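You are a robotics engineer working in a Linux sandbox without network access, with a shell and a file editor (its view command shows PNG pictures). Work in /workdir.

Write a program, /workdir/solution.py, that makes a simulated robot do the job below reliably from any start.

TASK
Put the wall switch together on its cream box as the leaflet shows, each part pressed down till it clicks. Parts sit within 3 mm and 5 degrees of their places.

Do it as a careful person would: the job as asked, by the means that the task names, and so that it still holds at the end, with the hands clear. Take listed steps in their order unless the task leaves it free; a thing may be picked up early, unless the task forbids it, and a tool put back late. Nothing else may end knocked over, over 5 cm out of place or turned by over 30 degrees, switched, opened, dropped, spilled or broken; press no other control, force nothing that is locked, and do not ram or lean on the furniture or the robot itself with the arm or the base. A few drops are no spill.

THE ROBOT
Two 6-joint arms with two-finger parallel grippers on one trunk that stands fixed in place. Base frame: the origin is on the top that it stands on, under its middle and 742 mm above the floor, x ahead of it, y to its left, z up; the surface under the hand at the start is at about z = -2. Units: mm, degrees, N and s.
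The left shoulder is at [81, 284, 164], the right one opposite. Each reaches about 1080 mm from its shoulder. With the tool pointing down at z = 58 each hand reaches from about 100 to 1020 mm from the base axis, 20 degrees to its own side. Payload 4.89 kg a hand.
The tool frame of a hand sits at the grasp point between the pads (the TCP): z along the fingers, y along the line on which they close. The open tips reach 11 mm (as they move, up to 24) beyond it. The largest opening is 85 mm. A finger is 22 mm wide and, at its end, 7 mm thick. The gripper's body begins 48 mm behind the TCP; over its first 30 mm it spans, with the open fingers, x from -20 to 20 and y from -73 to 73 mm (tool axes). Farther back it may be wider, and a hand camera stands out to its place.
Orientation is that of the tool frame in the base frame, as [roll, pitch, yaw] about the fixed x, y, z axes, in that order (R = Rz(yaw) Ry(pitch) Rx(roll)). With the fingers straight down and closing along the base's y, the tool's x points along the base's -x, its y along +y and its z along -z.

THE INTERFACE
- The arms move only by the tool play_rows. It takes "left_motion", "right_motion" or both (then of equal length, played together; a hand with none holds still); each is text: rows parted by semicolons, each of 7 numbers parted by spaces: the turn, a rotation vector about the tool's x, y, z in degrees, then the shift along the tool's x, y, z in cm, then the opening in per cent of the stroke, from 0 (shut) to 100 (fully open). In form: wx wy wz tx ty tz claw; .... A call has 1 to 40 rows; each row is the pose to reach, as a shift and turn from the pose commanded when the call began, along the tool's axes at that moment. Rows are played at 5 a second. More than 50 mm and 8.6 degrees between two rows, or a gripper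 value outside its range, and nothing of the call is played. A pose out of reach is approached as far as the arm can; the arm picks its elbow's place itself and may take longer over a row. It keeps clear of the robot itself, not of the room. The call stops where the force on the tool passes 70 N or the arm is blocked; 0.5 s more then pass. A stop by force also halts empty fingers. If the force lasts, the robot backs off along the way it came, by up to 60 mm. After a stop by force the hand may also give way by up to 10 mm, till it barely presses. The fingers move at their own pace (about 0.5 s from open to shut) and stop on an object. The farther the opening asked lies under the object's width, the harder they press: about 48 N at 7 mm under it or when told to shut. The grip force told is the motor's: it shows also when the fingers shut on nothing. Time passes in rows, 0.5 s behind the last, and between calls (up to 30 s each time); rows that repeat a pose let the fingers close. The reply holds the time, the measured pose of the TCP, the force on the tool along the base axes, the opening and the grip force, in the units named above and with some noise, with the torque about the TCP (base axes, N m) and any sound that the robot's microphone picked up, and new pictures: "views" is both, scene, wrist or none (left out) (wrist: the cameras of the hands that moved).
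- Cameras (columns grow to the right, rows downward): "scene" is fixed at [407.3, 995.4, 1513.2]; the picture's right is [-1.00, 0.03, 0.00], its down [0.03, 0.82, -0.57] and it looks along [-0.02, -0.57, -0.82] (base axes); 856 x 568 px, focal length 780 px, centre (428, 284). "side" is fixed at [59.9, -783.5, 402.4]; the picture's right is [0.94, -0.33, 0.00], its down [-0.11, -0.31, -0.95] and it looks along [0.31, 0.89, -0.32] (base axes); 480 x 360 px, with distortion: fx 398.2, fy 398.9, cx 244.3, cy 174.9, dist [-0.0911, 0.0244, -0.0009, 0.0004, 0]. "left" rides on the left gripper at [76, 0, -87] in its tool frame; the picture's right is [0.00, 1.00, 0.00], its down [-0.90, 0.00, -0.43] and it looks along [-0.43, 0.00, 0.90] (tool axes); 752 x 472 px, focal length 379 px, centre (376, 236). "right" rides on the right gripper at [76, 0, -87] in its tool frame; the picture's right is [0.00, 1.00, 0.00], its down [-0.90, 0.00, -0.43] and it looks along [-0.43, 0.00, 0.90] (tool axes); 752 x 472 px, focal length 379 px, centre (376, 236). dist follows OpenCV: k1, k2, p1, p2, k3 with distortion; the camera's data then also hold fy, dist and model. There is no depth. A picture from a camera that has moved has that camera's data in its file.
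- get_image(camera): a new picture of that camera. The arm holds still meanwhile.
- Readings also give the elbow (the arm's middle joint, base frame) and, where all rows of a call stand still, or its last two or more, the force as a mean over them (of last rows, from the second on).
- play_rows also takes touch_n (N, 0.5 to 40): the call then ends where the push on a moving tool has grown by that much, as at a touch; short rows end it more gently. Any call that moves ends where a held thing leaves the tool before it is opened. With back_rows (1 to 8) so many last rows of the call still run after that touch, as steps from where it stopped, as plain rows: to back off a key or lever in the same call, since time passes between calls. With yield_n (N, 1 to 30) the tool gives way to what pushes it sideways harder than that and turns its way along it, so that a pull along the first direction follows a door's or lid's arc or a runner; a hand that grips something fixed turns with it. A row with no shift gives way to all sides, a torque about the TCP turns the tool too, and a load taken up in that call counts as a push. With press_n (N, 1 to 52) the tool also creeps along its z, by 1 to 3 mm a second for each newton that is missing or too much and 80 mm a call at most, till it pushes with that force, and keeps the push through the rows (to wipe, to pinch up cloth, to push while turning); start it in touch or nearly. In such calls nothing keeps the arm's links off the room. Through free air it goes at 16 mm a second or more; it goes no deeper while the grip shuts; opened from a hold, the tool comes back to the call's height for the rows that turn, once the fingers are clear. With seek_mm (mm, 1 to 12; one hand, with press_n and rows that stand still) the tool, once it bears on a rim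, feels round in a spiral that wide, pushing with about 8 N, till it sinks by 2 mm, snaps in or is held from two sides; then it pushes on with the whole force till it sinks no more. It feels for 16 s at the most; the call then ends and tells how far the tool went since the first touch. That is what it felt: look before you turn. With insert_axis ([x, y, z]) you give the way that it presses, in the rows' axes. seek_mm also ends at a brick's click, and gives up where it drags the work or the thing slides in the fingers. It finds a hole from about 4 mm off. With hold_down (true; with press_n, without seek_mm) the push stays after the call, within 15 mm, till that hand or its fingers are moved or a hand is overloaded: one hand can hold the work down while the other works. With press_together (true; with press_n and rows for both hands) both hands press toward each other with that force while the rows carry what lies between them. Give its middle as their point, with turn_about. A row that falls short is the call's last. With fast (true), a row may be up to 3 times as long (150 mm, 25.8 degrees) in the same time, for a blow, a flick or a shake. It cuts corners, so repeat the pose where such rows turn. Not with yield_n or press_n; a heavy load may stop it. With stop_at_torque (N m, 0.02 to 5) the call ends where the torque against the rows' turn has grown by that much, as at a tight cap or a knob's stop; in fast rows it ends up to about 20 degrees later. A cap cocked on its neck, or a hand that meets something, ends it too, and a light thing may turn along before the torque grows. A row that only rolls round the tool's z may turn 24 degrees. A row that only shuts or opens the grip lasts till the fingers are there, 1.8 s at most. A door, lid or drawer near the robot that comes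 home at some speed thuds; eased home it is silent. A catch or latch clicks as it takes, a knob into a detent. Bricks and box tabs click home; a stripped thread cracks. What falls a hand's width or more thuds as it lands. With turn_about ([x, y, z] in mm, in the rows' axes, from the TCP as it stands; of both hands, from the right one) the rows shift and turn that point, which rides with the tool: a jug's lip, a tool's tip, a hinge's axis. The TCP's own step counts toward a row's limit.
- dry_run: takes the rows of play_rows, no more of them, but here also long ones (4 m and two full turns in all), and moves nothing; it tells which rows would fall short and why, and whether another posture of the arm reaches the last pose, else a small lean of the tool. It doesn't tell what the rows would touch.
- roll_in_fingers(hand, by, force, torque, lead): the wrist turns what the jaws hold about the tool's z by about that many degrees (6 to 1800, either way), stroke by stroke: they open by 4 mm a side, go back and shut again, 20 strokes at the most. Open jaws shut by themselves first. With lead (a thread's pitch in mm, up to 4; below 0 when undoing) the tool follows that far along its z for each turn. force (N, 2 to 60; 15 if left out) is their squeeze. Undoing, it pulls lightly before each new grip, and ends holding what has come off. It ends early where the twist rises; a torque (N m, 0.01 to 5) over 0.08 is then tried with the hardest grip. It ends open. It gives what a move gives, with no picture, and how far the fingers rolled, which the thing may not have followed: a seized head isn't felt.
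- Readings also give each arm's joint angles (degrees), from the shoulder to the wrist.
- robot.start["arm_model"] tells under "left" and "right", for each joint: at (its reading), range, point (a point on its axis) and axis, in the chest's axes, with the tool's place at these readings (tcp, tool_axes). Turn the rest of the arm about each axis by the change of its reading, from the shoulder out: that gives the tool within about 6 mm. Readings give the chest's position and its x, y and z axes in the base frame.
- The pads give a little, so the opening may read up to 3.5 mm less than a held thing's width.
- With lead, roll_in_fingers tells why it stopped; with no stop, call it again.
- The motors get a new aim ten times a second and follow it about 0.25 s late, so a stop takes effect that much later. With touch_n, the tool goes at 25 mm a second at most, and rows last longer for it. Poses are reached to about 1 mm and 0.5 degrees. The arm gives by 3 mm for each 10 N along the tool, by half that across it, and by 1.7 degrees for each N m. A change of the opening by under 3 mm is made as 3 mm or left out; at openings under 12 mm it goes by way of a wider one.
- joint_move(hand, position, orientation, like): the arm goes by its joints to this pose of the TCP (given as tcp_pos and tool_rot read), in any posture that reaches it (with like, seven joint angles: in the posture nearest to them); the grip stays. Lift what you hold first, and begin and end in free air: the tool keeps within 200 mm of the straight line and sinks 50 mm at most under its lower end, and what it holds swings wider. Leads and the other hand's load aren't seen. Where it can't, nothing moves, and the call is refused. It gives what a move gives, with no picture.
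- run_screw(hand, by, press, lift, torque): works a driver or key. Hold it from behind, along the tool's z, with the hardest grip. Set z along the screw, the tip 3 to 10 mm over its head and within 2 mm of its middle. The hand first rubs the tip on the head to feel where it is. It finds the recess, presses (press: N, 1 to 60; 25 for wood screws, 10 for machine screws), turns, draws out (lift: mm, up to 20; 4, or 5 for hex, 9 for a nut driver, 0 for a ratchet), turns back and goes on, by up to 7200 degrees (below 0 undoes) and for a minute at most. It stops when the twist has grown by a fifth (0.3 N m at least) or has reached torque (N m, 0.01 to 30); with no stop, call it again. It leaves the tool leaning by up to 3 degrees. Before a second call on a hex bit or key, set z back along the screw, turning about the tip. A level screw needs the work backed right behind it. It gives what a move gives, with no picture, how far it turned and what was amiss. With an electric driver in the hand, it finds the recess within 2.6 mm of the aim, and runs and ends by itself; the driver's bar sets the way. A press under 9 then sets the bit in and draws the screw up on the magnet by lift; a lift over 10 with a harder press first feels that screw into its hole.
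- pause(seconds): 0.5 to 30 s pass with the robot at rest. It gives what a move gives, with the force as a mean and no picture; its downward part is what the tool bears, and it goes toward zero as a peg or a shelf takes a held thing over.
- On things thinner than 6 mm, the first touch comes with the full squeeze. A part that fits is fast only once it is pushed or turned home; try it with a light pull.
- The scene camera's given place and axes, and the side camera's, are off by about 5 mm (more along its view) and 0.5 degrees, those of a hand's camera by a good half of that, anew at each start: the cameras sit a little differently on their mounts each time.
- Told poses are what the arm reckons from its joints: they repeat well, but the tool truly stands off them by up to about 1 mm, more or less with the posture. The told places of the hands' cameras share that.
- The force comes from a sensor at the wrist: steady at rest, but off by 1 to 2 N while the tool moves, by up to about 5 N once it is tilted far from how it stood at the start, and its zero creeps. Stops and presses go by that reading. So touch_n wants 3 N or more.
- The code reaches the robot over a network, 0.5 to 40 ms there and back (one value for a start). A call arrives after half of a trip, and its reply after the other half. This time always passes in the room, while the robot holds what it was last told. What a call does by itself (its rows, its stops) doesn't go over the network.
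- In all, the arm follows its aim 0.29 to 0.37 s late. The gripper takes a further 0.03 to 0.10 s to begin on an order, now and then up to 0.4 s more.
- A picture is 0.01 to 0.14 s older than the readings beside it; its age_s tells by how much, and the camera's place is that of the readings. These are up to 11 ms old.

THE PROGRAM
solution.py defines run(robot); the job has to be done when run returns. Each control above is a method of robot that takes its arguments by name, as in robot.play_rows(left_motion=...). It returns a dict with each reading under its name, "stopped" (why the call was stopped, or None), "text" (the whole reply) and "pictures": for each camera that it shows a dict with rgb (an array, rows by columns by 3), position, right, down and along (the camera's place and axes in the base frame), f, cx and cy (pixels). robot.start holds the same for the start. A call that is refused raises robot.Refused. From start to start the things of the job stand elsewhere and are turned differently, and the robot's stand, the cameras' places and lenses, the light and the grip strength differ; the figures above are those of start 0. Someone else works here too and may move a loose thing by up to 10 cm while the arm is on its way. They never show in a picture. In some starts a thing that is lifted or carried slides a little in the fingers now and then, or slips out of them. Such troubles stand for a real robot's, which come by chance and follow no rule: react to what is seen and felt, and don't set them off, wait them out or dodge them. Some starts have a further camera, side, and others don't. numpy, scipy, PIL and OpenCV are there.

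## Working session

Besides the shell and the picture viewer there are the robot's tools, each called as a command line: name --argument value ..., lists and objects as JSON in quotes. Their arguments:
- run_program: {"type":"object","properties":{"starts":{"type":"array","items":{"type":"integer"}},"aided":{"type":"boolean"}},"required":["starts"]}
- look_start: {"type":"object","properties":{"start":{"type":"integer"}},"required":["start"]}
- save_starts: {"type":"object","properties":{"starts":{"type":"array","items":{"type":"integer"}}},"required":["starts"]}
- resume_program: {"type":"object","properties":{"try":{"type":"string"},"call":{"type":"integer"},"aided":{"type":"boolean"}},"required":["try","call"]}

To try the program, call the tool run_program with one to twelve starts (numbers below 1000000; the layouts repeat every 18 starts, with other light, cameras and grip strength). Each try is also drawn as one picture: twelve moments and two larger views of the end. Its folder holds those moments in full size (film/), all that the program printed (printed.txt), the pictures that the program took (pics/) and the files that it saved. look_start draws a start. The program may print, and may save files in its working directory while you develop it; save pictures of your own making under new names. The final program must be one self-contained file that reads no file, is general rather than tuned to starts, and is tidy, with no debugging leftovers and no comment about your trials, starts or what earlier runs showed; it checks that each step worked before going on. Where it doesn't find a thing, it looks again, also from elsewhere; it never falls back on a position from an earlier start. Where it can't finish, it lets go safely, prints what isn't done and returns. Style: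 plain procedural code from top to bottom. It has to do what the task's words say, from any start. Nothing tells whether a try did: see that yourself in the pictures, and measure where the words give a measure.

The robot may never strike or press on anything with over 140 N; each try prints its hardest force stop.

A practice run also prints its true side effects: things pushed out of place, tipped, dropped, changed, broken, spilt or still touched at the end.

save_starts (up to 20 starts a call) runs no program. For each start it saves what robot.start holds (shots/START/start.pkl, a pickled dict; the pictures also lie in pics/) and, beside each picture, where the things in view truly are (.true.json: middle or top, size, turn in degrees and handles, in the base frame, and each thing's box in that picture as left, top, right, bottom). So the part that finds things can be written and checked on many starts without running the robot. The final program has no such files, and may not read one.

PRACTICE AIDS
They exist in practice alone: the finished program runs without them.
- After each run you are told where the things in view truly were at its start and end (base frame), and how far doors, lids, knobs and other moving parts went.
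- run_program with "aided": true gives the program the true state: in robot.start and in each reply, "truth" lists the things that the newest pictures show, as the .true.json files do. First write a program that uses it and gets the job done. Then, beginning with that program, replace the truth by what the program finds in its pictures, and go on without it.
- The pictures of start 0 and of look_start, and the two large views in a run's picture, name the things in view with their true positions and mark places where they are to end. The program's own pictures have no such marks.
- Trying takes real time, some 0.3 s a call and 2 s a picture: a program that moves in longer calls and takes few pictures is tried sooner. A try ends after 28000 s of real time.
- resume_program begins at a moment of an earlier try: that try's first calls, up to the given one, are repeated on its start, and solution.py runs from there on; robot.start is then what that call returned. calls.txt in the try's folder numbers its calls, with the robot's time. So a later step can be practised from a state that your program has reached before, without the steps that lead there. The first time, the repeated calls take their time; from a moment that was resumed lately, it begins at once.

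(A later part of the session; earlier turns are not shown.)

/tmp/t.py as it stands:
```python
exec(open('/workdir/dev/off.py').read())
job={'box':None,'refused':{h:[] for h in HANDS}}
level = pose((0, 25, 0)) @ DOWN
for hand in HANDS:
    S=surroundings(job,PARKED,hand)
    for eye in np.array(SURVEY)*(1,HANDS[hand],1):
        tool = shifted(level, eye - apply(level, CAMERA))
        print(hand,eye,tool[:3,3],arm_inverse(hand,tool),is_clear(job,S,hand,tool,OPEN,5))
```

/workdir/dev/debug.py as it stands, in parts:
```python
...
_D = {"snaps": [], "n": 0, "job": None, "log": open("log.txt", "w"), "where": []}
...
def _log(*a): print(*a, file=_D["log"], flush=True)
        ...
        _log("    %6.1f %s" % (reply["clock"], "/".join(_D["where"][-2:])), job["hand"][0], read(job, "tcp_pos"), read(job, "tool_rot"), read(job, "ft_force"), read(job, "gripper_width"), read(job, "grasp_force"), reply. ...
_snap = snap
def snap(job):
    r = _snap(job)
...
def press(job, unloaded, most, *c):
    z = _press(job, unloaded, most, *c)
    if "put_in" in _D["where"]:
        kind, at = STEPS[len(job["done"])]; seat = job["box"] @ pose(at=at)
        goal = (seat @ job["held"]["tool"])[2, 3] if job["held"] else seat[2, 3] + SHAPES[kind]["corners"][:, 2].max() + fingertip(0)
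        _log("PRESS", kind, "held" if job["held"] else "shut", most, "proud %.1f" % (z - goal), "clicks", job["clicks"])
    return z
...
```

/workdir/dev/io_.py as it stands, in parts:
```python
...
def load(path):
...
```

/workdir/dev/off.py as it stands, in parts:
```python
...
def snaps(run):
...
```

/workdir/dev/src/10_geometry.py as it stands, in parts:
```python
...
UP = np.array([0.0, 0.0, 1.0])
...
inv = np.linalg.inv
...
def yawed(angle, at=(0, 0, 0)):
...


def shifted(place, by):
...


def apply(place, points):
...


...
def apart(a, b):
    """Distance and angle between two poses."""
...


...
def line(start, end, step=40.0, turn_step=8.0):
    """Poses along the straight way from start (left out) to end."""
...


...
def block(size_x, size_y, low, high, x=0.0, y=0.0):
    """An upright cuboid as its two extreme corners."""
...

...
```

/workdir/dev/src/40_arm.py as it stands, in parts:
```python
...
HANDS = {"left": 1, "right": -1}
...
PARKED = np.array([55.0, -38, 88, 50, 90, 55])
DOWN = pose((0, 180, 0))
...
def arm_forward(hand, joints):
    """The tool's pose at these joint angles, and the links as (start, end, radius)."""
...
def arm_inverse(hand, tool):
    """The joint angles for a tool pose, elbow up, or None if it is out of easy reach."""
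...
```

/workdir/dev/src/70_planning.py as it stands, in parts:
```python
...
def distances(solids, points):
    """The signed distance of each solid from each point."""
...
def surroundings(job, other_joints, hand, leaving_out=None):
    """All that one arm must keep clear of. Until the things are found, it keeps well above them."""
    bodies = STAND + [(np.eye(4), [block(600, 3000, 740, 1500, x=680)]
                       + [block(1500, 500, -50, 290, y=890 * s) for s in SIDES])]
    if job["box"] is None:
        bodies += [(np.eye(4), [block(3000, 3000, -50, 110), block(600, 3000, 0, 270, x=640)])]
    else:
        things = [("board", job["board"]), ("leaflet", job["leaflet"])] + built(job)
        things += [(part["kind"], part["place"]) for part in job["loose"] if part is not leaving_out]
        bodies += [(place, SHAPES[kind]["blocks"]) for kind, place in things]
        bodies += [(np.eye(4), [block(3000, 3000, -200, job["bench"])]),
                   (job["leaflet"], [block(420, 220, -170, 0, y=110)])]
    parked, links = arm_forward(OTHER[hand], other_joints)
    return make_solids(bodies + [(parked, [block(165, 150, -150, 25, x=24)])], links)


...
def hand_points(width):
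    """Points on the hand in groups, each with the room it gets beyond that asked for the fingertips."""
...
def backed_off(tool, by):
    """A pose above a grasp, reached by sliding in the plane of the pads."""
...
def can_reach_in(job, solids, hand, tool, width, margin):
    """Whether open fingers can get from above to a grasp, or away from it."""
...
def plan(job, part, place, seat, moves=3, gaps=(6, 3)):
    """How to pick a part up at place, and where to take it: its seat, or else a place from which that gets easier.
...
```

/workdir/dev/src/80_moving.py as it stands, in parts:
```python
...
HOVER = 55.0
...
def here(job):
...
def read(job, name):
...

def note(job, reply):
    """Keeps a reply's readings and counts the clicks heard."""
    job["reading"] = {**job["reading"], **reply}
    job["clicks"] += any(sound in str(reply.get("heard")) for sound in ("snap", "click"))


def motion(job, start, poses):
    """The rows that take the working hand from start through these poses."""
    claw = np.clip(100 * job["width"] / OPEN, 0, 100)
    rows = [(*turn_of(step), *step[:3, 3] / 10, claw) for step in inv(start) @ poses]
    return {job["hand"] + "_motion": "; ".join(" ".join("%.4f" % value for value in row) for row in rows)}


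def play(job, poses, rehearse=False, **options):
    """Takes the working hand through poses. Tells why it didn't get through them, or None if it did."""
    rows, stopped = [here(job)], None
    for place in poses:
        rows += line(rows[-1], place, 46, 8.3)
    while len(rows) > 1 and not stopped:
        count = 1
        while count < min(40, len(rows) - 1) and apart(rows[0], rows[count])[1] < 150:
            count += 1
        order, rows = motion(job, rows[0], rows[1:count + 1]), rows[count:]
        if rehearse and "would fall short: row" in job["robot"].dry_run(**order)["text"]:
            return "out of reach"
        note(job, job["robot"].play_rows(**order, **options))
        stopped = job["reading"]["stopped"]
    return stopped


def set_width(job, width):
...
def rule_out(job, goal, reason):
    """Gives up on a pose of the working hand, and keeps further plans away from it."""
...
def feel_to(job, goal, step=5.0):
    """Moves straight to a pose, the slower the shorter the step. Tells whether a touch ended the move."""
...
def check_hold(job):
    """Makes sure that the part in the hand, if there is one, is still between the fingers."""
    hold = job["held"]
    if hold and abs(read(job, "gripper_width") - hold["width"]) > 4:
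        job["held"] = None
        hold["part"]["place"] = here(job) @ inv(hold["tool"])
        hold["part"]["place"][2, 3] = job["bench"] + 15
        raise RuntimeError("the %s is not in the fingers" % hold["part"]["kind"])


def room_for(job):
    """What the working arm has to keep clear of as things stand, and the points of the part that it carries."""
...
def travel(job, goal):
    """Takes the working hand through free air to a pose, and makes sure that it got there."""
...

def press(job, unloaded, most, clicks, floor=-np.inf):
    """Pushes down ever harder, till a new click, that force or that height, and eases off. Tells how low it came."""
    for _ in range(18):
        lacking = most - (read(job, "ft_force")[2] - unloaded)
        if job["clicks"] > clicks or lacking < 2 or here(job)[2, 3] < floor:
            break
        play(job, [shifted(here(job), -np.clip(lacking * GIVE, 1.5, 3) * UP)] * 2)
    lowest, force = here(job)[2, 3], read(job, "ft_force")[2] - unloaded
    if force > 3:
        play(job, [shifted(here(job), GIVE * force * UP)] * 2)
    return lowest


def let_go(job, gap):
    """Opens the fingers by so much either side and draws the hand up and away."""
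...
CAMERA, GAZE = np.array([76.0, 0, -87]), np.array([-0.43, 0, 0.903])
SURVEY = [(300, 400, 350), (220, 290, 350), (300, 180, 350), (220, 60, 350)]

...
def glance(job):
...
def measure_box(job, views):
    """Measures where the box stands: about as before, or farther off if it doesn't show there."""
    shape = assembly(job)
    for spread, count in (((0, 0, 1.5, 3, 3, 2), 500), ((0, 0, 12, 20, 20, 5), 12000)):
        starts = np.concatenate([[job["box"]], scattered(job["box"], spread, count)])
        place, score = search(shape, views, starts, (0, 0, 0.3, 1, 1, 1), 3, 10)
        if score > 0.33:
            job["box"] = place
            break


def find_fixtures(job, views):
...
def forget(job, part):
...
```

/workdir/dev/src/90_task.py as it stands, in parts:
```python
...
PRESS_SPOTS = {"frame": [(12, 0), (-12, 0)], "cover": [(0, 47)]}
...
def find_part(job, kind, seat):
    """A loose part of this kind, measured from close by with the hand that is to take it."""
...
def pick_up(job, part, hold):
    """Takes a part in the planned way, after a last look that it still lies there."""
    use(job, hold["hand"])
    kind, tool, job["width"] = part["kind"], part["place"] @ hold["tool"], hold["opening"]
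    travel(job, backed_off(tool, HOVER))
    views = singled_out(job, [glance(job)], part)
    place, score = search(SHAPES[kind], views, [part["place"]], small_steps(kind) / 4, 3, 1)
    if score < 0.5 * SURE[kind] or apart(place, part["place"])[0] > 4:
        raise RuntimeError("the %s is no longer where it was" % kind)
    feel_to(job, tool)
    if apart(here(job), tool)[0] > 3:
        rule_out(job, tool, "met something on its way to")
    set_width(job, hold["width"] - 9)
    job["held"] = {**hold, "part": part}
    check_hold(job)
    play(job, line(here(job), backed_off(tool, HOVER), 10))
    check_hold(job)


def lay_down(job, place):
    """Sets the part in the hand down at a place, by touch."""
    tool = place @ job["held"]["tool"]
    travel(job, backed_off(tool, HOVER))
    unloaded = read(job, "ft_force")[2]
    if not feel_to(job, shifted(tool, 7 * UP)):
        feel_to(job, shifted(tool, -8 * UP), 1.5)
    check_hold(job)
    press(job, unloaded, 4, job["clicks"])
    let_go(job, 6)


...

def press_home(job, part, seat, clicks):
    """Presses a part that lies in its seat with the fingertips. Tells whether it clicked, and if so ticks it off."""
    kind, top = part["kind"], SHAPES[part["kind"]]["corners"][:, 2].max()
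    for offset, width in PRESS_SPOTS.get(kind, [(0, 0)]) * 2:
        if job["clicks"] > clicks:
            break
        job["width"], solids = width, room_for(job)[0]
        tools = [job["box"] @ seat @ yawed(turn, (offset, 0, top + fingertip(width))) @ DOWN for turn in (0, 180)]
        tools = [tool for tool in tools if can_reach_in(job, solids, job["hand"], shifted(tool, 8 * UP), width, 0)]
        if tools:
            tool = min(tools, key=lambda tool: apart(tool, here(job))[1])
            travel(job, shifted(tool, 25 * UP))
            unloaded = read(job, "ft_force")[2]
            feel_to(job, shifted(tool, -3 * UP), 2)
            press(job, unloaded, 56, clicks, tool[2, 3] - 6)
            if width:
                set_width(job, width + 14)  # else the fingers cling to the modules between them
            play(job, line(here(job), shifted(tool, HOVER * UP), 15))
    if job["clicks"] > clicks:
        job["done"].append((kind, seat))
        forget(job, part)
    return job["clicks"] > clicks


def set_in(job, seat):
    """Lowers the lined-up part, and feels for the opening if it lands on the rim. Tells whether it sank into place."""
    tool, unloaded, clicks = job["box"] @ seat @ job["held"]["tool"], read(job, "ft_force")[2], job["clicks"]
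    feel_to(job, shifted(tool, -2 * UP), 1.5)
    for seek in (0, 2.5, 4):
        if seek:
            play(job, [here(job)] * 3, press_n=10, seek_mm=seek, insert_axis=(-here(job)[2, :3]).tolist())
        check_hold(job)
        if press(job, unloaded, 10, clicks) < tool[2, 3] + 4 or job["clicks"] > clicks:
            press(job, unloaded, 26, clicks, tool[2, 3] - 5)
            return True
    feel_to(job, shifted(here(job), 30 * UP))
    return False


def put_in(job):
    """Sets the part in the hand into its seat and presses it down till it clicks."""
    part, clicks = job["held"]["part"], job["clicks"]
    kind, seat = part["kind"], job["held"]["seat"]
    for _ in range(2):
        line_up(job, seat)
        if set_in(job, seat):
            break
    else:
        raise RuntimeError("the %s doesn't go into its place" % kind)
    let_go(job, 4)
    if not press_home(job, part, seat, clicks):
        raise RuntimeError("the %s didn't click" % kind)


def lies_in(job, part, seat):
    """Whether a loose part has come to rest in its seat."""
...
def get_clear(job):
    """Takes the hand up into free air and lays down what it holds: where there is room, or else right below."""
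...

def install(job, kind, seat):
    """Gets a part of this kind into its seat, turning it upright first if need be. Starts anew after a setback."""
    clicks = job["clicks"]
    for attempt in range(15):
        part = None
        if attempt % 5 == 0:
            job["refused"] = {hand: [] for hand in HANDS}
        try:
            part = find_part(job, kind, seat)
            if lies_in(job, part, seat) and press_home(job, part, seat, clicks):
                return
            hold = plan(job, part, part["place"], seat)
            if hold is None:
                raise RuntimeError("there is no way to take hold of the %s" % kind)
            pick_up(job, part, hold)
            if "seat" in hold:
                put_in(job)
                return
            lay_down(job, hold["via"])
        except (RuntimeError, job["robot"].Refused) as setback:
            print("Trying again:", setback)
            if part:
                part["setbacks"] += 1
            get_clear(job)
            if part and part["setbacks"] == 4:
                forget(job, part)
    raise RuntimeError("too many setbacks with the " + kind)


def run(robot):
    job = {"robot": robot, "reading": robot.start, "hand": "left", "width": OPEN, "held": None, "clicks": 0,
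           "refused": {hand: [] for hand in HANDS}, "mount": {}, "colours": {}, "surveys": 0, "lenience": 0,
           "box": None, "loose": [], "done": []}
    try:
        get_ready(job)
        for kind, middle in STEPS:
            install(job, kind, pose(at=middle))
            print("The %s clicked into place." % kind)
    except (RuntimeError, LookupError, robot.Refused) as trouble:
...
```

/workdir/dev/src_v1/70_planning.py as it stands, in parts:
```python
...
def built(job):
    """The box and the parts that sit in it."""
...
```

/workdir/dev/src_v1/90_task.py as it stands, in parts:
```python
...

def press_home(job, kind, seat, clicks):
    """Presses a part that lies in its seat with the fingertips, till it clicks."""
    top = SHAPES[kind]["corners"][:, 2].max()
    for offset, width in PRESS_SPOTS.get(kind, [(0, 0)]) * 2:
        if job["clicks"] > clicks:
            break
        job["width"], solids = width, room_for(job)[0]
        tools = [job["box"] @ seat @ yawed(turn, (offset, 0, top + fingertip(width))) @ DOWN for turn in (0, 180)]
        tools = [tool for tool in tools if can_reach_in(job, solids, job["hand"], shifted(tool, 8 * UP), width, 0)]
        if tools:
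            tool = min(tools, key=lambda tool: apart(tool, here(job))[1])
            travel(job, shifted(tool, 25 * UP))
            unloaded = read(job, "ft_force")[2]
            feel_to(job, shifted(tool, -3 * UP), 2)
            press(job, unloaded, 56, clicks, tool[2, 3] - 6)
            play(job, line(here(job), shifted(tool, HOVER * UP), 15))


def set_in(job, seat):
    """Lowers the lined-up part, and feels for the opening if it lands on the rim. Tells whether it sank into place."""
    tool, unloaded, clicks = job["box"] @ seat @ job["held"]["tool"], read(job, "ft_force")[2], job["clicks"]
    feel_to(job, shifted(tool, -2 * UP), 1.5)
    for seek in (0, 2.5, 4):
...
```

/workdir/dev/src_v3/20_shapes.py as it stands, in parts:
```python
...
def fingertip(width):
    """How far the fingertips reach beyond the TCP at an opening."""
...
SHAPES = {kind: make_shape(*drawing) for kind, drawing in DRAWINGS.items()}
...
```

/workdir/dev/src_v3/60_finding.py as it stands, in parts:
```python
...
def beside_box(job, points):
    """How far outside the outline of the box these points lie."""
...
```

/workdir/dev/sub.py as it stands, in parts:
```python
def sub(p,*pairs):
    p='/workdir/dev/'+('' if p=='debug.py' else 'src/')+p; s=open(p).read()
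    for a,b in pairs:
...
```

```bash
cd /workdir && cat > /tmp/e1.py <<'E'
exec(open('/workdir/dev/sub.py').read())
sub('80_moving.py',
 ('SURVEY = [(300, 400, 350), (220, 290, 350), (300, 180, 350), (220, 60, 350)]',
  'SURVEY = [(270, 400, 350), (215, 290, 350), (270, 180, 350), (215, 60, 350)]'),
 ('''        hold["part"]["place"] = here(job) @ inv(hold["tool"])
        hold["part"]["place"][2, 3] = job["bench"] + 15
''','''        place = hold["part"]["place"] = here(job) @ inv(hold["tool"])
        place[2, 3] = job["bench"] + 15 if beside_box(job, place[:3, 3]) > 0 else job["box"][2, 3] + 10
'''),
 ('''    """Measures where the box stands: about as before, or farther off if it doesn't show there."""''',
  '''    """Measures where the box stands: about as before, or else farther off. Tells whether it showed."""'''),
 ('''            job["box"] = place
            break
''','''            job["box"] = place
            return True
    return False
'''))
sub('70_planning.py',
 ('''[("board", job["board"]), ("leaflet", job["leaflet"])] + built(job)''','''[("board", job["board"])] + built(job)'''),
 ('''(job["leaflet"], [block(420, 220, -170, 0, y=110)])]''','''(job["leaflet"], [block(456, 224, -170, 3, y=108), block(456, 310, -10, 3, y=155)])]'''))
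sub('90_task.py',
 ('''    play(job, line(here(job), backed_off(tool, HOVER), 10))
    check_hold(job)
''','''    play(job, line(here(job), backed_off(tool, HOVER), 10))
    check_hold(job)
    if beside_box(job, place[:3, 3]) < 10 and not measure_box(job, [glance(job)]):
        feel_to(job, tool)
        let_go(job, 4)
        rule_out(job, tool, "lifted the box along from")
'''),
 ('''        feel_to(job, shifted(tool, -8 * UP), 1.5)
    check_hold(job)
''','''        feel_to(job, shifted(tool, -8 * UP), 1.5)
    check_hold(job)
    if here(job)[2, 3] > tool[2, 3] + 18:
        rule_out(job, tool, "met something on its way to")
'''),
 (('def press_home(', 'def set_in('), '''def press_home(job, kind, seat, clicks):
    """Presses a part that lies in its seat with the fingertips, unless or until there is a new click."""
    top = SHAPES[kind]["corners"][:, 2].max()
    for offset, width in PRESS_SPOTS.get(kind, [(0, 0)]) * 2:
        if job["clicks"] > clicks:
            break
        job["width"], solids = width, room_for(job)[0]
        tools = [job["box"] @ seat @ yawed(turn, (offset, 0, top + fingertip(width))) @ DOWN for turn in (0, 180)]
        tools = [tool for tool in tools if can_reach_in(job, solids, job["hand"], shifted(tool, 8 * UP), width, 0)]
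        if tools:
            tool = min(tools, key=lambda tool: apart(tool, here(job))[1])
            travel(job, shifted(tool, 25 * UP))
            unloaded = read(job, "ft_force")[2]
            feel_to(job, shifted(tool, -3 * UP), 2)
            if here(job)[2, 3] < tool[2, 3] + 8:
                press(job, unloaded, 56, clicks, tool[2, 3] - 6)
            if width:
                set_width(job, width + 14)  # else the fingers cling to the modules between them
            play(job, line(here(job), shifted(tool, HOVER * UP), 15))


'''),
 ('''    part, clicks = job["held"]["part"], job["clicks"]
    kind, seat = part["kind"], job["held"]["seat"]
''','''    kind, seat, clicks = job["held"]["part"]["kind"], job["held"]["seat"], job["clicks"]
'''),
 ('''    if not press_home(job, part, seat, clicks):
''','''    press_home(job, kind, seat, clicks)
    if job["clicks"] == clicks:
'''),
 (('def install(', 'def run('), '''def advance(job, part, seat):
    """Takes a part one move nearer to its seat: into it, or else to where it lies better."""
    hold = plan(job, part, part["place"], seat)
    if hold is None:
        raise RuntimeError("there is no way to take hold of the %s" % part["kind"])
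    pick_up(job, part, hold)
    if "seat" in hold:
        put_in(job)
    else:
        lay_down(job, hold["via"])


def install(job, kind, seat):
    """Works on a part of this kind till it has clicked into its seat, and starts anew after a setback."""
    clicks = job["clicks"]
    for attempt in range(15):
        part = None
        if attempt % 5 == 0:
            job["refused"] = {hand: [] for hand in HANDS}
        try:
            part = find_part(job, kind, seat)
            if lies_in(job, part, seat):
                press_home(job, kind, seat, clicks)
            if job["clicks"] == clicks:
                advance(job, part, seat)
        except (RuntimeError, job["robot"].Refused) as setback:
            print("Trying again:", setback)
            if part:
                part["setbacks"] += 1
            get_clear(job)
            if part and part["setbacks"] == 4:
                forget(job, part)
        if job["clicks"] > clicks:
            job["done"].append((kind, seat))
            forget(job, part)
            return
    raise RuntimeError("too many setbacks with the " + kind)


'''))
sub('debug.py',('''    if "put_in" in _D["where"]:''','''    if "put_in" in _D["where"] or "press_home" in _D["where"]:'''))
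E
python3 /tmp/e1.py && python3 /tmp/t.py && grep -h -o "[0-9] [0-9.]* [a-z\[].*" runs/0{17,19,20,22}_start*/log.txt | grep -v "ose now\|ured one\|err\|tilt\|clicks\|turn\|\[" | sed 's/^[0-9] [0-9.]* //' | sort | uniq -c | sort -rn | head; grep -h "held thing\|ured one" runs/0{17,19,20,22}_start*/log.txt | head -20 | cut -c1-200
cat > dev/inject2.py <<'E'

# ======== dev-only: lets each part go just above its seat
_R = {}
_set_in = set_in
def set_in(job, seat):
    R = _R.setdefault("r", np.random.default_rng(int(abs(job["robot"].start["left_tcp_pos"][0]) * 10 + job["bench"] * 1000 + 50000)))
    n = _R[len(job["done"])] = _R.get(len(job["done"]), 0) + 1
    if n <= 1:
        dz = R.choice([-10, -6, 0, 0, 6, 15]); feel_to(job, shifted(here(job), dz * UP + R.normal(size=3) * (1, 1, 0) * (dz > 0)), 3)
        w = job["width"]; set_width(job, w + 15); _log("DROP", job["held"]["part"]["kind"], dz)
        play(job, [shifted(here(job), 30 * UP)] * 2)
        set_width(job, w); check_hold(job)
    return _set_in(job, seat)
E
dev/build.sh dev/debug.py dev/inject2.py
```

```text
left [270 400 350] [302.11 400.   239.03] [-19.53 -22.29 120.88  74.87  98.12 -17.82] False
left [215 290 350] [247.11 290.   239.03] [ -0.79 -26.97 123.13  71.16  90.34  -0.72] True
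left [270 180 350] [302.11 180.   239.03] [ 16.25 -10.38 112.57  78.07  83.21  14.8 ] False
left [215  60 350] [247.11  60.   239.03] [ 34.34  -4.31 108.1   82.73  76.21  31.76] True
right [ 270 -400  350] [ 302.11 -400.    239.03] [-19.53 -22.29 120.88  74.87  98.12 -17.82] False
right [ 215 -290  350] [ 247.11 -290.    239.03] [ -0.79 -26.97 123.13  71.16  90.34  -0.72] True
right [ 270 -180  350] [ 302.11 -180.    239.03] [ 16.25 -10.38 112.57  78.07  83.21  14.8 ] False
right [215 -60 350] [247.11 -60.   239.03] [ 34.34  -4.31 108.1   82.73  76.21  31.76] True
    181 snap 
      4 pop 
      1 thud 
     513.8 press_home/press l [210.3, 68.4, 72.0] [-180.0, -0.1, -99.7] [0.0, 0.2, 0.6] 46.6 0.1  ng left the tool; the commanded pose is now the measured one
     161.9 put_in/set_in r [215.9, 54.8, 64.2] [179.9, 3.6, 90.2] [0.0, -1.0, 0.8] 44.9 45.3  d from two sides; the commanded pose is now the measured one
     244.2 put_in/set_in l [216.2, 3.0, 66.4] [-179.9, -2.6, 90.0] [-1.1, 0.8, 1.9] 44.9 45.6  d from two sides; the commanded pose is now the measured one
     490.0 press_home/press l [216.9, 27.8, 71.7] [-179.9, 0.0, -89.7] [-0.1, 1.2, 2.0] 44.9 1.5  ng left the tool; the commanded pose is now the measured one
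     180.3 put_in/set_in l [204.8, -101.8, 68.2] [-179.7, -1.0, 102.7] [-1.3, 1.4, 1.7] 44.8 56.2  d from two sides; the commanded pose is now the measured one
     497.6 press_home/press l [210.5, -126.1, 75.6] [-180.0, -0.2, 102.7] [-0.2, 0.0, -0.2] 45.1 0.8  ng left the tool; the commanded pose is now the measured one
     292.4 put_in/set_in l [203.7, -11.4, 61.5] [179.6, -1.2, 76.1] [2.1, 0.9, 0.8] 44.9 56.5  d from two sides; the commanded pose is now the measured one
      59.6 line_up/travel r [210.3, -10.6, 110.1] [-180.0, 0.5, 176.3] [-0.1, 0.3, 0.0] 17.3 0.0  ng left the tool; the commanded pose is now the measured one
     247.8 put_in/set_in l [229.9, -19.7, 70.5] [179.7, -1.1, 77.8] [-0.1, -0.2, 2.1] 44.7 41.7  d from two sides; the commanded pose is now the measured one
     437.9 press_home/press l [219.5, 1.4, 69.2] [-179.9, 0.2, 89.2] [-0.8, -0.1, 1.0] 45.2 0.3  ng left the tool; the commanded pose is now the measured one
     269.8 put_in/set_in r [183.6, -121.4, 66.6] [-180.0, 1.5, 103.1] [0.2, 0.1, 1.4] 45.2 39.9  d from two sides; the commanded pose is now the measured one
     590.4 press_home/press r [177.7, -97.2, 75.8] [179.9, 0.0, -76.6] [0.0, 0.4, -0.3] 48.1 0.0  ng left the tool; the commanded pose is now the measured one
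     191.8 put_in/set_in r [215.5, 52.6, 61.6] [-180.0, 2.4, 90.5] [0.3, 1.1, 0.3] 44.8 42.4  d from two sides; the commanded pose is now the measured one
     464.7 put_in/set_in r [245.1, -10.2, 77.1] [179.8, 4.0, 91.2] [-0.1, 3.3, 1.0] 44.8 41.5  d from two sides; the commanded pose is now the measured one
     263.9 put_in/set_in l [217.0, -88.6, 69.9] [179.9, 0.3, 90.3] [0.9, 0.2, 1.4] 44.9 49.7  d from two sides; the commanded pose is now the measured one
     615.1 press_home/press l [217.1, -64.0, 76.5] [-180.0, 0.0, 91.3] [-0.3, 0.2, 2.4] 50.2 0.0  ng left the tool; the commanded pose is now the measured one
     148.3 put_in/set_in r [213.9, 11.3, 59.4] [179.9, 0.5, -93.6] [-0.5, 1.3, 0.5] 44.8 56.1  d from two sides; the commanded pose is now the measured one
     188.0 put_in/set_in r [239.0, 31.8, 64.2] [-179.1, -0.7, -101.9] [1.2, -1.0, 0.7] 44.8 53.2  d from two sides; the commanded pose is now the measured one
     291.9 put_in/set_in l [229.3, -18.5, 63.4] [-179.9, -0.5, 77.7] [-0.6, 0.6, 2.2] 45.2 43.0  d from two sides; the commanded pose is now the measured one
     566.9 press_home/press l [235.6, 5.2, 73.2] [-179.9, 0.1, 78.0] [-0.5, 0.1, 0.7] 47.9 0.1  ng left the tool; the commanded pose is now the measured one
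1596 solution.py
```

```bash
cd /workdir && grep -n -B6 -A2 " pop " runs/0{17,19,20,22}_start*/log.txt | cut -c1-210 | grep -v "search\|PIC" | head -50; cat >> /tmp/t.py <<'E'
hand='left';S=surroundings(job,PARKED,hand); tool = shifted(level, SURVEY[2] - apply(level, CAMERA))
for pts,ex in hand_points(85): print(distances(S,apply(tool,pts)).min(1).round(0))
for (a,b,r) in arm_forward(hand,arm_inverse(hand,tool))[1][3:]: print((distances(S,np.linspace(a,b,12)).min(1)-r).round(0))
E
python3 /tmp/t.py | tail -n 9
```

```text
runs/019_start42/log.txt-142-     198.8 set_in/press r [245.5, -6.4, 65.5] [-180.0, 2.3, -88.4] [-1.0, 0.8, 2.4] 45.2 40.9  
runs/019_start42/log.txt-143-PRESS mechanism held 10 proud -0.7 clicks 1
runs/019_start42/log.txt-144-     199.8 set_in/press r [245.5, -6.3, 65.3] [-180.0, 2.3, -88.4] [-1.9, -0.3, 8.8] 45.2 40.3  
runs/019_start42/log.txt-145-     200.9 set_in/press r [245.6, -6.2, 65.1] [-180.0, 2.2, -88.5] [-3.6, -1.9, 17.2] 45.2 40.9  
runs/019_start42/log.txt-146-     202.0 set_in/press r [245.4, -6.1, 65.0] [-180.0, 2.2, -88.5] [-4.9, -3.5, 22.7] 45.2 40.6  
runs/019_start42/log.txt-147-     203.1 set_in/press r [245.6, -5.8, 64.4] [179.9, 1.8, -88.5] [-5.3, -2.0, 26.5] 45.2 41.2 snap 
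runs/019_start42/log.txt:148:     204.2 set_in/press r [245.0, -6.4, 65.5] [180.0, 2.4, -88.4] [-0.8, 1.7, 3.5] 45.2 40.9 pop 
runs/019_start42/log.txt-149-PRESS mechanism held 26 proud -1.6 clicks 2
runs/019_start42/log.txt-150-     206.1 let_go/set_width r [245.0, -6.4, 65.7] [180.0, 2.3, -88.4] [-0.6, 1.3, -0.1] 52.8 0.1  
--
runs/019_start49/log.txt-138-     191.4 set_in/press r [239.1, 31.8, 64.0] [-179.2, -0.7, -101.9] [-0.1, -1.1, 3.1] 44.8 53.2  
runs/019_start49/log.txt-139-PRESS mechanism held 10 proud -0.1 clicks 1
runs/019_start49/log.txt-140-     192.5 set_in/press r [239.2, 31.8, 63.9] [-179.2, -0.7, -101.9] [-1.3, -3.1, 10.6] 44.8 53.1  
runs/019_start49/log.txt-141-     193.6 set_in/press r [239.2, 31.8, 63.8] [-179.2, -0.7, -101.9] [-2.2, -4.5, 15.9] 44.8 53.3  
runs/019_start49/log.txt-142-     194.8 set_in/press r [239.5, 31.7, 63.5] [-179.2, -0.7, -101.9] [-3.2, -6.5, 23.9] 44.8 53.2  
runs/019_start49/log.txt-143-     195.9 set_in/press r [239.6, 31.5, 63.0] [-179.5, -0.6, -102.0] [-3.1, -8.4, 28.3] 44.8 53.7 snap 
runs/019_start49/log.txt:144:     197.0 set_in/press r [239.5, 31.6, 64.0] [-179.2, -0.7, -101.9] [-0.1, -0.6, 3.1] 44.8 53.0 pop 
runs/019_start49/log.txt-145-PRESS mechanism held 26 proud -1.0 clicks 2
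runs/019_start49/log.txt-146-     198.8 let_go/set_width r [239.4, 31.6, 63.1] [-179.2, -0.7, -101.9] [-0.2, 0.4, 0.0] 52.8 0.1  
--
runs/020_start38/log.txt-239-     332.8 set_in/press l [216.5, -60.9, 62.3] [-179.8, -0.8, 101.5] [-0.1, 0.7, 4.0] 44.8 45.3  
runs/020_start38/log.txt-240-PRESS mechanism held 10 proud 1.0 clicks 1
runs/020_start38/log.txt-241-     334.0 set_in/press l [216.8, -61.2, 62.1] [-179.8, -0.7, 101.5] [-1.0, 1.8, 11.4] 44.8 45.9  
runs/020_start38/log.txt-242-     335.1 set_in/press l [216.8, -61.3, 61.9] [-179.9, -0.6, 101.5] [-0.1, 1.8, 15.7] 44.8 45.6  
runs/020_start38/log.txt-243-     336.2 set_in/press l [216.6, -61.2, 61.6] [-179.9, -0.6, 101.5] [-0.9, 3.6, 23.4] 44.8 45.9  
runs/020_start38/log.txt-244-     337.4 set_in/press l [216.8, -61.1, 61.2] [179.9, -0.4, 101.6] [-2.5, 4.2, 26.8] 44.8 44.9 snap 
runs/020_start38/log.txt:245:     338.5 set_in/press l [216.3, -60.9, 62.1] [-179.8, -0.7, 101.6] [0.0, 0.2, 5.5] 44.8 45.4 pop 
runs/020_start38/log.txt-246-PRESS mechanism held 26 proud 0.1 clicks 2
runs/020_start38/log.txt-247-     341.1 let_go/set_width l [216.3, -61.0, 62.3] [-179.8, -0.8, 101.5] [0.1, 0.4, 0.4] 52.8 0.0  
--
runs/020_start38/log.txt-439-     635.9 set_in/press l [225.6, -108.6, 61.9] [-179.8, -0.2, 100.6] [0.2, 0.6, 3.9] 44.8 45.4  
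runs/020_start38/log.txt-440-PRESS mechanism held 10 proud 0.7 clicks 2
runs/020_start38/log.txt-441-     637.0 set_in/press l [225.7, -108.6, 61.7] [-179.8, -0.2, 100.7] [-0.9, 2.2, 10.4] 44.8 45.5  
runs/020_start38/log.txt-442-     638.1 set_in/press l [225.8, -108.7, 61.6] [-179.9, -0.2, 100.7] [-1.7, 3.6, 15.6] 44.8 45.3  
runs/020_start38/log.txt-443-     639.3 set_in/press l [225.9, -108.8, 61.3] [-179.9, -0.2, 100.8] [-2.6, 5.5, 22.9] 44.8 45.4  
runs/020_start38/log.txt-444-     640.4 set_in/press l [225.8, -108.7, 60.9] [-180.0, -0.1, 100.8] [-1.7, 5.1, 26.8] 44.8 45.1 snap 
runs/020_start38/log.txt:445:     641.5 set_in/press l [225.4, -108.3, 61.8] [-179.8, -0.1, 100.6] [-0.1, 0.2, 6.3] 44.8 45.1 pop 
runs/020_start38/log.txt-446-PRESS mechanism held 26 proud -0.1 clicks 3
runs/020_start38/log.txt-447-     643.7 let_go/set_width l [225.4, -108.3, 61.9] [-179.8, -0.2, 100.6] [-0.2, 0.3, 1.2] 52.8 0.0  
[282. 607. 354. 359. 336. 317. 357. 477. 404. 862. 116.  16. 485. 617. 594. 605. 892. 763. 744. 668. 591.]
[324. 526. 314. 326. 298. 271. 314. 477. 502. 764. 116.  16. 415. 529. 518. 529. 816. 693. 683. 611. 527.]
[315. 527. 343. 357. 326. 295. 330. 412. 384. 744. 151.   5. 387. 518. 512. 523. 796. 648. 641. 568. 491.]
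[340. 563. 365. 375. 345. 316. 312. 352. 417. 777. 166.   6. 371. 552. 543. 553. 790. 633. 610. 529. 463.]
[517. 771. 522. 513. 484. 471. 196. 360. 289. 898. 408. 408. 367. 684. 603. 623. 706. 591. 501. 429. 408.]
[483. 801. 565. 560. 533. 517. 383. 195. 307. 950. 343. 183. 498. 758. 729. 743. 891. 712. 662. 573. 548.]
[483. 695. 501. 505. 472. 446. 383. 194. 315. 823. 341. 181. 379. 634. 624. 634. 809. 592. 574. 483. 443.]
[486. 674. 501. 505. 471. 446. 375. 199. 434. 789. 300. 140. 375. 631. 623. 633. 805. 589. 568. 477. 438.]
[370. 592. 396. 405. 375. 348. 368. 219. 419. 778. 187.  27. 404. 575. 569. 580. 825. 622. 618. 532. 490.]
```

```bash
cd /workdir; for r in 019_start42 019_start49 020_start38; do echo == $r; grep -n "snap \|pop \|PRESS.* \(26\|56\)" runs/$r/log.txt | cut -c1-150; tail -n 2 runs/$r/printed.txt; done; python3 - <<'E'
import pickle,glob,numpy as np
for r in ['019_start42','019_start49','020_start38','019_start41','019_start43']:
    S=pickle.load(open(f'/workdir/runs/{r}/snaps.pkl','rb')); T={}
    for s in S[-2:]:
        for o in s['reading']['truth']: T[o['name'],tuple(o['centre'])]=o
    b=[o for o in T.values() if o['name']=='surface box'][0]
    print(r,[(o['name'][:8],o['centre'][2]-b['centre'][2]) for o in T.values()])
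print(list(T.values())[:3])
E
```

```text
== 019_start42
76:PRESS frame held 26 proud 1.9 clicks 0
86:     114.7 press_home/press r [245.8, -18.0, 66.1] [179.6, -0.1, 91.5] [-7.7, -5.8, 43.3] 0.0 40.6 snap 
88:PRESS frame shut 56 proud -0.1 clicks 1
147:     203.1 set_in/press r [245.6, -5.8, 64.4] [179.9, 1.8, -88.5] [-5.3, -2.0, 26.5] 45.2 41.2 snap 
148:     204.2 set_in/press r [245.0, -6.4, 65.5] [180.0, 2.4, -88.4] [-0.8, 1.7, 3.5] 45.2 40.9 pop 
149:PRESS mechanism held 26 proud -1.6 clicks 2
214:PRESS mechanism held 26 proud 0.4 clicks 2
222:     307.7 press_home/press r [247.4, -54.5, 73.9] [-180.0, 0.1, -88.8] [-7.0, -4.9, 31.0] 0.0 40.7 snap 
224:PRESS mechanism shut 56 proud -0.8 clicks 3
286:PRESS outlet held 26 proud 1.1 clicks 3
295:     412.0 press_home/press r [246.4, -28.7, 80.6] [180.0, -0.1, 91.4] [-7.0, -4.1, 36.4] 0.0 41.0 snap 
297:PRESS outlet shut 56 proud -1.4 clicks 4
376:PRESS rocker held 26 proud 3.4 clicks 4
382:     523.6 press_home/press r [245.9, -5.7, 82.8] [179.9, 0.2, 91.2] [-2.2, -0.5, 9.8] 0.0 40.3 snap 
384:PRESS rocker shut 56 proud 0.9 clicks 5
423:     567.9 set_in/press r [247.0, -53.3, 74.4] [179.9, 1.1, 91.9] [-3.3, -2.3, 18.3] 44.5 40.2 snap 
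425:PRESS rocker held 26 proud 0.4 clicks 6
467:PRESS cover held 26 proud -0.1 clicks 6
474:     628.0 press_home/press r [246.2, -28.2, 74.5] [-179.9, 0.0, 91.8] [-4.6, -3.3, 22.8] 45.5 6.9 snap 
476:PRESS cover shut 56 proud -2.8 clicks 7
VERDICT 7/7 in place, clicks 7
clock 637 real 1165 cpu 157 calls 302 pics 54
== 019_start49
74:     103.5 set_in/press r [235.4, 5.8, 56.8] [179.7, 1.0, 168.2] [-2.9, -2.9, 21.5] 25.1 53.6 snap 
76:PRESS frame held 26 proud 1.4 clicks 1
143:     195.9 set_in/press r [239.6, 31.5, 63.0] [-179.5, -0.6, -102.0] [-3.1, -8.4, 28.3] 44.8 53.7 snap 
144:     197.0 set_in/press r [239.5, 31.6, 64.0] [-179.2, -0.7, -101.9] [-0.1, -0.6, 3.1] 44.8 53.0 pop 
145:PRESS mechanism held 26 proud -1.0 clicks 2
215:PRESS mechanism held 26 proud 0.7 clicks 2
222:     312.8 press_home/press l [229.5, -17.0, 72.3] [180.0, 0.0, 78.1] [-1.3, 4.6, 22.1] 0.0 44.4 snap 
224:PRESS mechanism shut 56 proud -1.1 clicks 3
284:     404.4 set_in/press l [235.2, 4.1, 66.1] [-179.9, -0.7, 77.3] [-3.7, 4.6, 22.6] 44.8 53.4 snap 
286:PRESS outlet held 26 proud -0.3 clicks 4
322:     452.1 set_in/press l [241.1, 28.8, 72.7] [179.9, 0.4, 77.8] [-0.7, 0.9, 7.2] 44.5 42.6 snap 
325:PRESS rocker held 26 proud 1.1 clicks 5
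366:     499.2 set_in/press l [229.9, -18.2, 73.8] [180.0, 0.8, 77.7] [-3.1, 3.7, 18.8] 44.5 43.6 snap 
368:PRESS rocker held 26 proud 0.3 clicks 6
411:PRESS cover held 26 proud -0.3 clicks 6
419:     565.9 press_home/press l [235.6, 5.1, 72.8] [180.0, 0.0, 78.0] [-3.0, 8.2, 29.8] 46.7 10.5 snap 
421:PRESS cover shut 56 proud -2.8 clicks 7
VERDICT 7/7 in place, clicks 7
clock 575 real 1069 cpu 157 calls 263 pics 52
== 020_start38
109:     128.4 set_in/press r [222.5, -83.0, 55.4] [-179.8, 0.4, -168.6] [-2.7, -1.8, 20.3] 25.2 50.8 snap 
111:PRESS frame held 26 proud 0.6 clicks 1
244:     337.4 set_in/press l [216.8, -61.1, 61.2] [179.9, -0.4, 101.6] [-2.5, 4.2, 26.8] 44.8 44.9 snap 
245:     338.5 set_in/press l [216.3, -60.9, 62.1] [-179.8, -0.7, 101.6] [0.0, 0.2, 5.5] 44.8 45.4 pop 
246:PRESS mechanism held 26 proud 0.1 clicks 2
444:     640.4 set_in/press l [225.8, -108.7, 60.9] [-180.0, -0.1, 100.8] [-1.7, 5.1, 26.8] 44.8 45.1 snap 
445:     641.5 set_in/press l [225.4, -108.3, 61.8] [-179.8, -0.1, 100.6] [-0.1, 0.2, 6.3] 44.8 45.1 pop 
446:PRESS mechanism held 26 proud -0.1 clicks 3
555:     828.7 set_in/press r [222.1, -83.6, 64.6] [-180.0, 0.8, 100.7] [-1.5, -2.9, 25.4] 44.8 45.5 snap 
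557:PRESS outlet held 26 proud -0.7 clicks 4
622:     915.1 set_in/press r [217.3, -60.2, 68.4] [-179.8, 1.6, 100.6] [-1.0, -3.6, 22.0] 44.4 45.8 snap 
624:PRESS rocker held 26 proud 0.5 clicks 5
687:    1006.1 set_in/press r [226.7, -107.6, 73.7] [179.8, 1.4, 101.5] [1.1, 0.9, 8.7] 44.4 46.4 snap 
690:PRESS rocker held 26 proud 1.2 clicks 6
765:    1153.2 press_home/press l [222.7, -85.1, 70.9] [-180.0, -0.2, -78.4] [-2.4, 6.5, 35.3] 46.4 7.7 snap 
VERDICT 7/7 in place, clicks 7
clock 1163 real 1614 cpu 324 calls 483 pics 110
019_start42 [('support ', 13.0), ('switch m', 13.0), ('switch m', 12.0), ('slim out', 16.0), ('rocker k', 30.0), ('rocker k', 31.0), ('cover pl', 25.0), ('surface ', 0.0), ('wall swi', -17.0), ('wall swi', 107.0)]
019_start49 [('support ', 14.0), ('switch m', 13.0), ('switch m', 14.0), ('slim out', 16.0), ('rocker k', 31.0), ('rocker k', 30.0), ('cover pl', 25.0), ('surface ', 0.0), ('wall swi', -17.0), ('wall swi', 107.0)]
020_start38 [('support ', 13.0), ('switch m', 13.0), ('switch m', 13.0), ('slim out', 15.0), ('rocker k', 31.0), ('rocker k', 30.0), ('cover pl', 24.0), ('surface ', 0.0), ('wall swi', -17.0), ('wall swi', 106.0)]
019_start41 [('support ', 13.0), ('switch m', 12.0), ('switch m', 12.0), ('slim out', 16.0), ('rocker k', 30.0), ('rocker k', 30.0), ('cover pl', 25.0), ('surface ', 0.0), ('wall swi', -17.0), ('wall swi', 107.0)]
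019_start43 [('support ', 13.0), ('switch m', 12.0), ('switch m', 12.0), ('slim out', 16.0), ('rocker k', 30.0), ('rocker k', 30.0), ('cover pl', 25.0), ('surface ', 0.0), ('wall swi', -17.0), ('wall swi', 107.0)]
[{'name': 'support frame', 'centre': [217.0, -65.0, 37.0], 'size': [104.0, 58.0, 16.0], 'yaw': -89.0, 'tilt': 0, 'foot_top_z': [29.0, 45.0]}, {'name': 'switch mechanism', 'centre': [217.0, -41.0, 36.0], 'size': [22.0, 45.0, 32.0], 'yaw': 91.0, 'tilt': 0, 'foot_top_z': [20.0, 52.0]}, {'name': 'switch mechanism', 'centre': [218.0, -89.0, 36.0], 'size': [22.0, 45.0, 32.0], 'yaw': 91.0, 'tilt': 0, 'foot_top_z': [20.0, 52.0]}]
```

```bash
cd /workdir && grep -c " pop\|pop," runs/0*/log.txt | grep -v ":0"; cat > /tmp/e2.py <<'E'
exec(open('/workdir/dev/sub.py').read())
sub('80_moving.py',
 ('SURVEY = [(270, 400, 350), (215, 290, 350), (270, 180, 350), (215, 60, 350)]',
  'SURVEY = [(270, 400, 380), (220, 290, 350), (270, 180, 380), (220, 60, 350)]'),
 (('def note(','def motion('),'''def listen(job, reply):
    """Counts the parts that are latched: each one snaps as it latches, and pops if it comes free again."""
    heard = str(reply.get("heard"))
    job["latched"] += ("snap" in heard or "click" in heard) - ("pop" in heard)
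    return reply


def clicked(job):
    """Whether the part that is being worked on has latched."""
    return job["latched"] > len(job["done"])


def note(job, reply):
    job["reading"] = {**job["reading"], **listen(job, reply)}


'''),
 ('''in job["robot"].dry_run(**order)["text"]''','''in listen(job, job["robot"].dry_run(**order))["text"]'''),
 ('''def press(job, unloaded, most, clicks, floor=-np.inf):
    """Pushes down ever harder, till a new click,''','''def press(job, unloaded, most, floor=-np.inf):
    """Pushes down ever harder, till a click,'''),
 ('''if job["clicks"] > clicks or lacking''','''if clicked(job) or lacking'''))
sub('90_task.py',
 ('press(job, unloaded, 4, job["clicks"])','press(job, unloaded, 4)'),
 ('''def press_home(job, kind, seat, clicks):
    """Presses a part that lies in its seat with the fingertips, unless or until there is a new click."""''',
  '''def press_home(job, kind, seat):
    """Presses a part that lies in its seat with the fingertips till it clicks."""'''),
 ('''        if job["clicks"] > clicks:
            break''','''        if clicked(job):
            break'''),
 ('56, clicks, tool','56, tool'),
 ('''tool, unloaded, clicks = job["box"] @ seat @ job["held"]["tool"], read(job, "ft_force")[2], job["clicks"]''',
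  '''tool, unloaded = job["box"] @ seat @ job["held"]["tool"], read(job, "ft_force")[2]'''),
 ('''        if press(job, unloaded, 10, clicks) < tool[2, 3] + 4 or job["clicks"] > clicks:
            press(job, unloaded, 26, clicks, tool[2, 3] - 5)
''','''        if press(job, unloaded, 10) < tool[2, 3] + 4 or clicked(job):
'''),
 ('''kind, seat, clicks = job["held"]["part"]["kind"], job["held"]["seat"], job["clicks"]''','''kind, seat = job["held"]["part"]["kind"], job["held"]["seat"]'''),
 ('''    press_home(job, kind, seat, clicks)
    if job["clicks"] == clicks:
''','''    press_home(job, kind, seat)
    if not clicked(job):
'''),
 ('''    clicks = job["clicks"]
''',''),
 ('''press_home(job, kind, seat, clicks)
            if job["clicks"] == clicks:''','''press_home(job, kind, seat)
            if not clicked(job):'''),
 ('if job["clicks"] > clicks:','if clicked(job):'),
 ('"clicks": 0','"latched": 0'))
s=open('/workdir/dev/debug.py').read().replace('job["clicks"]','job["latched"]')
s=s.replace('_snap = snap\n','''_listen = listen
def listen(job, reply):
    if reply.get("heard"): _log("HEARD", repr(reply["heard"]), "in", sorted(reply)[:3] if "clock" not in reply or reply.get("pictures") else ""); _D.setdefault("sounds", []).append(reply["heard"])
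    return _listen(job, reply)
_snap = snap
''').replace('print("VERDICT %d/7 in place, clicks %d" % (good, job["latched"]))','print("VERDICT %d/7 in place, latched %d" % (good, job["latched"]), [s for s in _D["sounds"] if s != "snap"])')
open('/workdir/dev/debug.py','w').write(s)
E
python3 /tmp/e2.py && python3 /tmp/t.py | head -4 && grep -n clicks dev/src/*.py; dev/build.sh dev/debug.py dev/inject2.py
```

```text
runs/010_start2/log.txt:1
runs/012_start19/log.txt:1
runs/012_start34/log.txt:1
runs/018_start38/log.txt:1
runs/019_start42/log.txt:1
runs/019_start49/log.txt:1
runs/020_start38/log.txt:2
left [270 400 380] [302.11 400.   269.03] [-19.53 -22.8  116.77  70.24  98.12 -17.82] True
left [220 290 350] [252.11 290.   239.03] [ -0.78 -26.17 122.72  71.55  90.33  -0.71] True
left [270 180 380] [302.11 180.   269.03] [ 16.25 -11.13 108.71  73.46  83.21  14.8 ] True
left [220  60 350] [252.11  60.   239.03] [ 33.98  -3.86 107.66  82.66  76.34  31.41] True
dev/src/10_geometry.py:4:then measured from close by, turned upright if need be, lined up over its seat and pressed down till it clicks.
dev/src/90_task.py:115:    """Presses a part that lies in its seat with the fingertips till it clicks."""
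dev/src/90_task.py:150:    """Sets the part in the hand into its seat and presses it down till it clicks."""
1608 solution.py
```

```bash
cd /workdir && grep -n -B3 -A1 " pop\|pop," runs/01[028]_start*/log.txt | cut -c1-200
```

```text
runs/010_start2/log.txt-288-     337.1 put_in/press r [227.5, -109.0, 66.0] [-179.7, -0.2, 101.8] [-1.4, -0.5, 9.0] 44.9 45.3  
runs/010_start2/log.txt-289-     338.2 put_in/press r [227.6, -108.9, 65.8] [-179.7, -0.2, 101.8] [-3.4, -2.1, 18.1] 44.9 45.4  
runs/010_start2/log.txt-290-     339.3 put_in/press r [227.4, -108.8, 64.9] [-180.0, -0.3, 101.8] [-6.4, -1.3, 24.2] 44.9 45.3 snap 
runs/010_start2/log.txt:291:     340.4 put_in/press r [227.4, -109.0, 65.8] [-179.7, -0.2, 101.8] [-0.6, 0.4, 3.7] 44.9 45.1 pop 
runs/010_start2/log.txt-292-PRESS mechanism held 26 proud -0.1 clicks 3
--
runs/012_start19/log.txt-159-     194.5 set_in/press l [227.0, -6.5, 62.4] [-179.8, 1.7, -82.4] [-0.1, 0.6, 15.7] 44.8 41.1  
runs/012_start19/log.txt-160-     195.5 set_in/press l [227.1, -6.6, 62.2] [-179.8, 1.7, -82.4] [-1.0, 2.3, 23.7] 44.8 41.2  
runs/012_start19/log.txt-161-     196.5 set_in/press l [227.1, -6.9, 61.6] [180.0, 1.6, -82.5] [-2.5, 4.3, 28.3] 44.8 41.3 snap 
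runs/012_start19/log.txt:162:     197.5 set_in/press l [226.9, -6.4, 62.7] [179.8, 2.1, -82.5] [0.7, -0.7, 3.3] 44.8 40.6 pop 
runs/012_start19/log.txt-163-PRESS mechanism held 26 proud -1.4 clicks 2
--
runs/012_start34/log.txt-220-     280.0 set_in/press r [183.7, -120.4, 66.4] [179.7, 2.4, 103.1] [-2.3, -3.1, 14.9] 45.2 39.9  
runs/012_start34/log.txt-221-     281.0 set_in/press r [183.5, -120.4, 66.2] [179.7, 2.4, 103.1] [-4.1, -5.2, 23.8] 45.2 39.6  
runs/012_start34/log.txt-222-     282.1 set_in/press r [183.5, -120.7, 65.5] [179.7, 2.0, 103.1] [-4.4, -6.9, 28.1] 45.2 39.8 snap 
runs/012_start34/log.txt:223:     283.1 set_in/press r [183.3, -120.7, 66.9] [179.7, 2.5, 103.1] [0.2, 0.2, 1.5] 45.2 39.4 pop 
runs/012_start34/log.txt-224-PRESS mechanism held 26 proud -1.6 clicks 3
--
runs/018_start38/log.txt-577-     909.4 set_in/press r [217.4, -59.5, 62.1] [179.9, 0.1, 102.0] [0.2, -1.6, 14.6] 44.8 45.0  
runs/018_start38/log.txt-578-     910.6 set_in/press r [217.5, -59.4, 61.9] [179.8, 0.0, 102.0] [0.3, -1.0, 22.2] 44.8 45.7  
runs/018_start38/log.txt-579-     911.7 set_in/press r [217.7, -59.3, 61.5] [179.8, 0.0, 101.9] [-0.6, -3.1, 27.0] 44.8 45.7 snap 
runs/018_start38/log.txt:580:     912.8 set_in/press r [217.1, -59.8, 62.5] [180.0, 0.1, 102.0] [1.2, 0.1, 3.3] 44.8 45.3 pop 
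runs/018_start38/log.txt-581-PRESS mechanism held 26 proud -0.3 clicks 2
```

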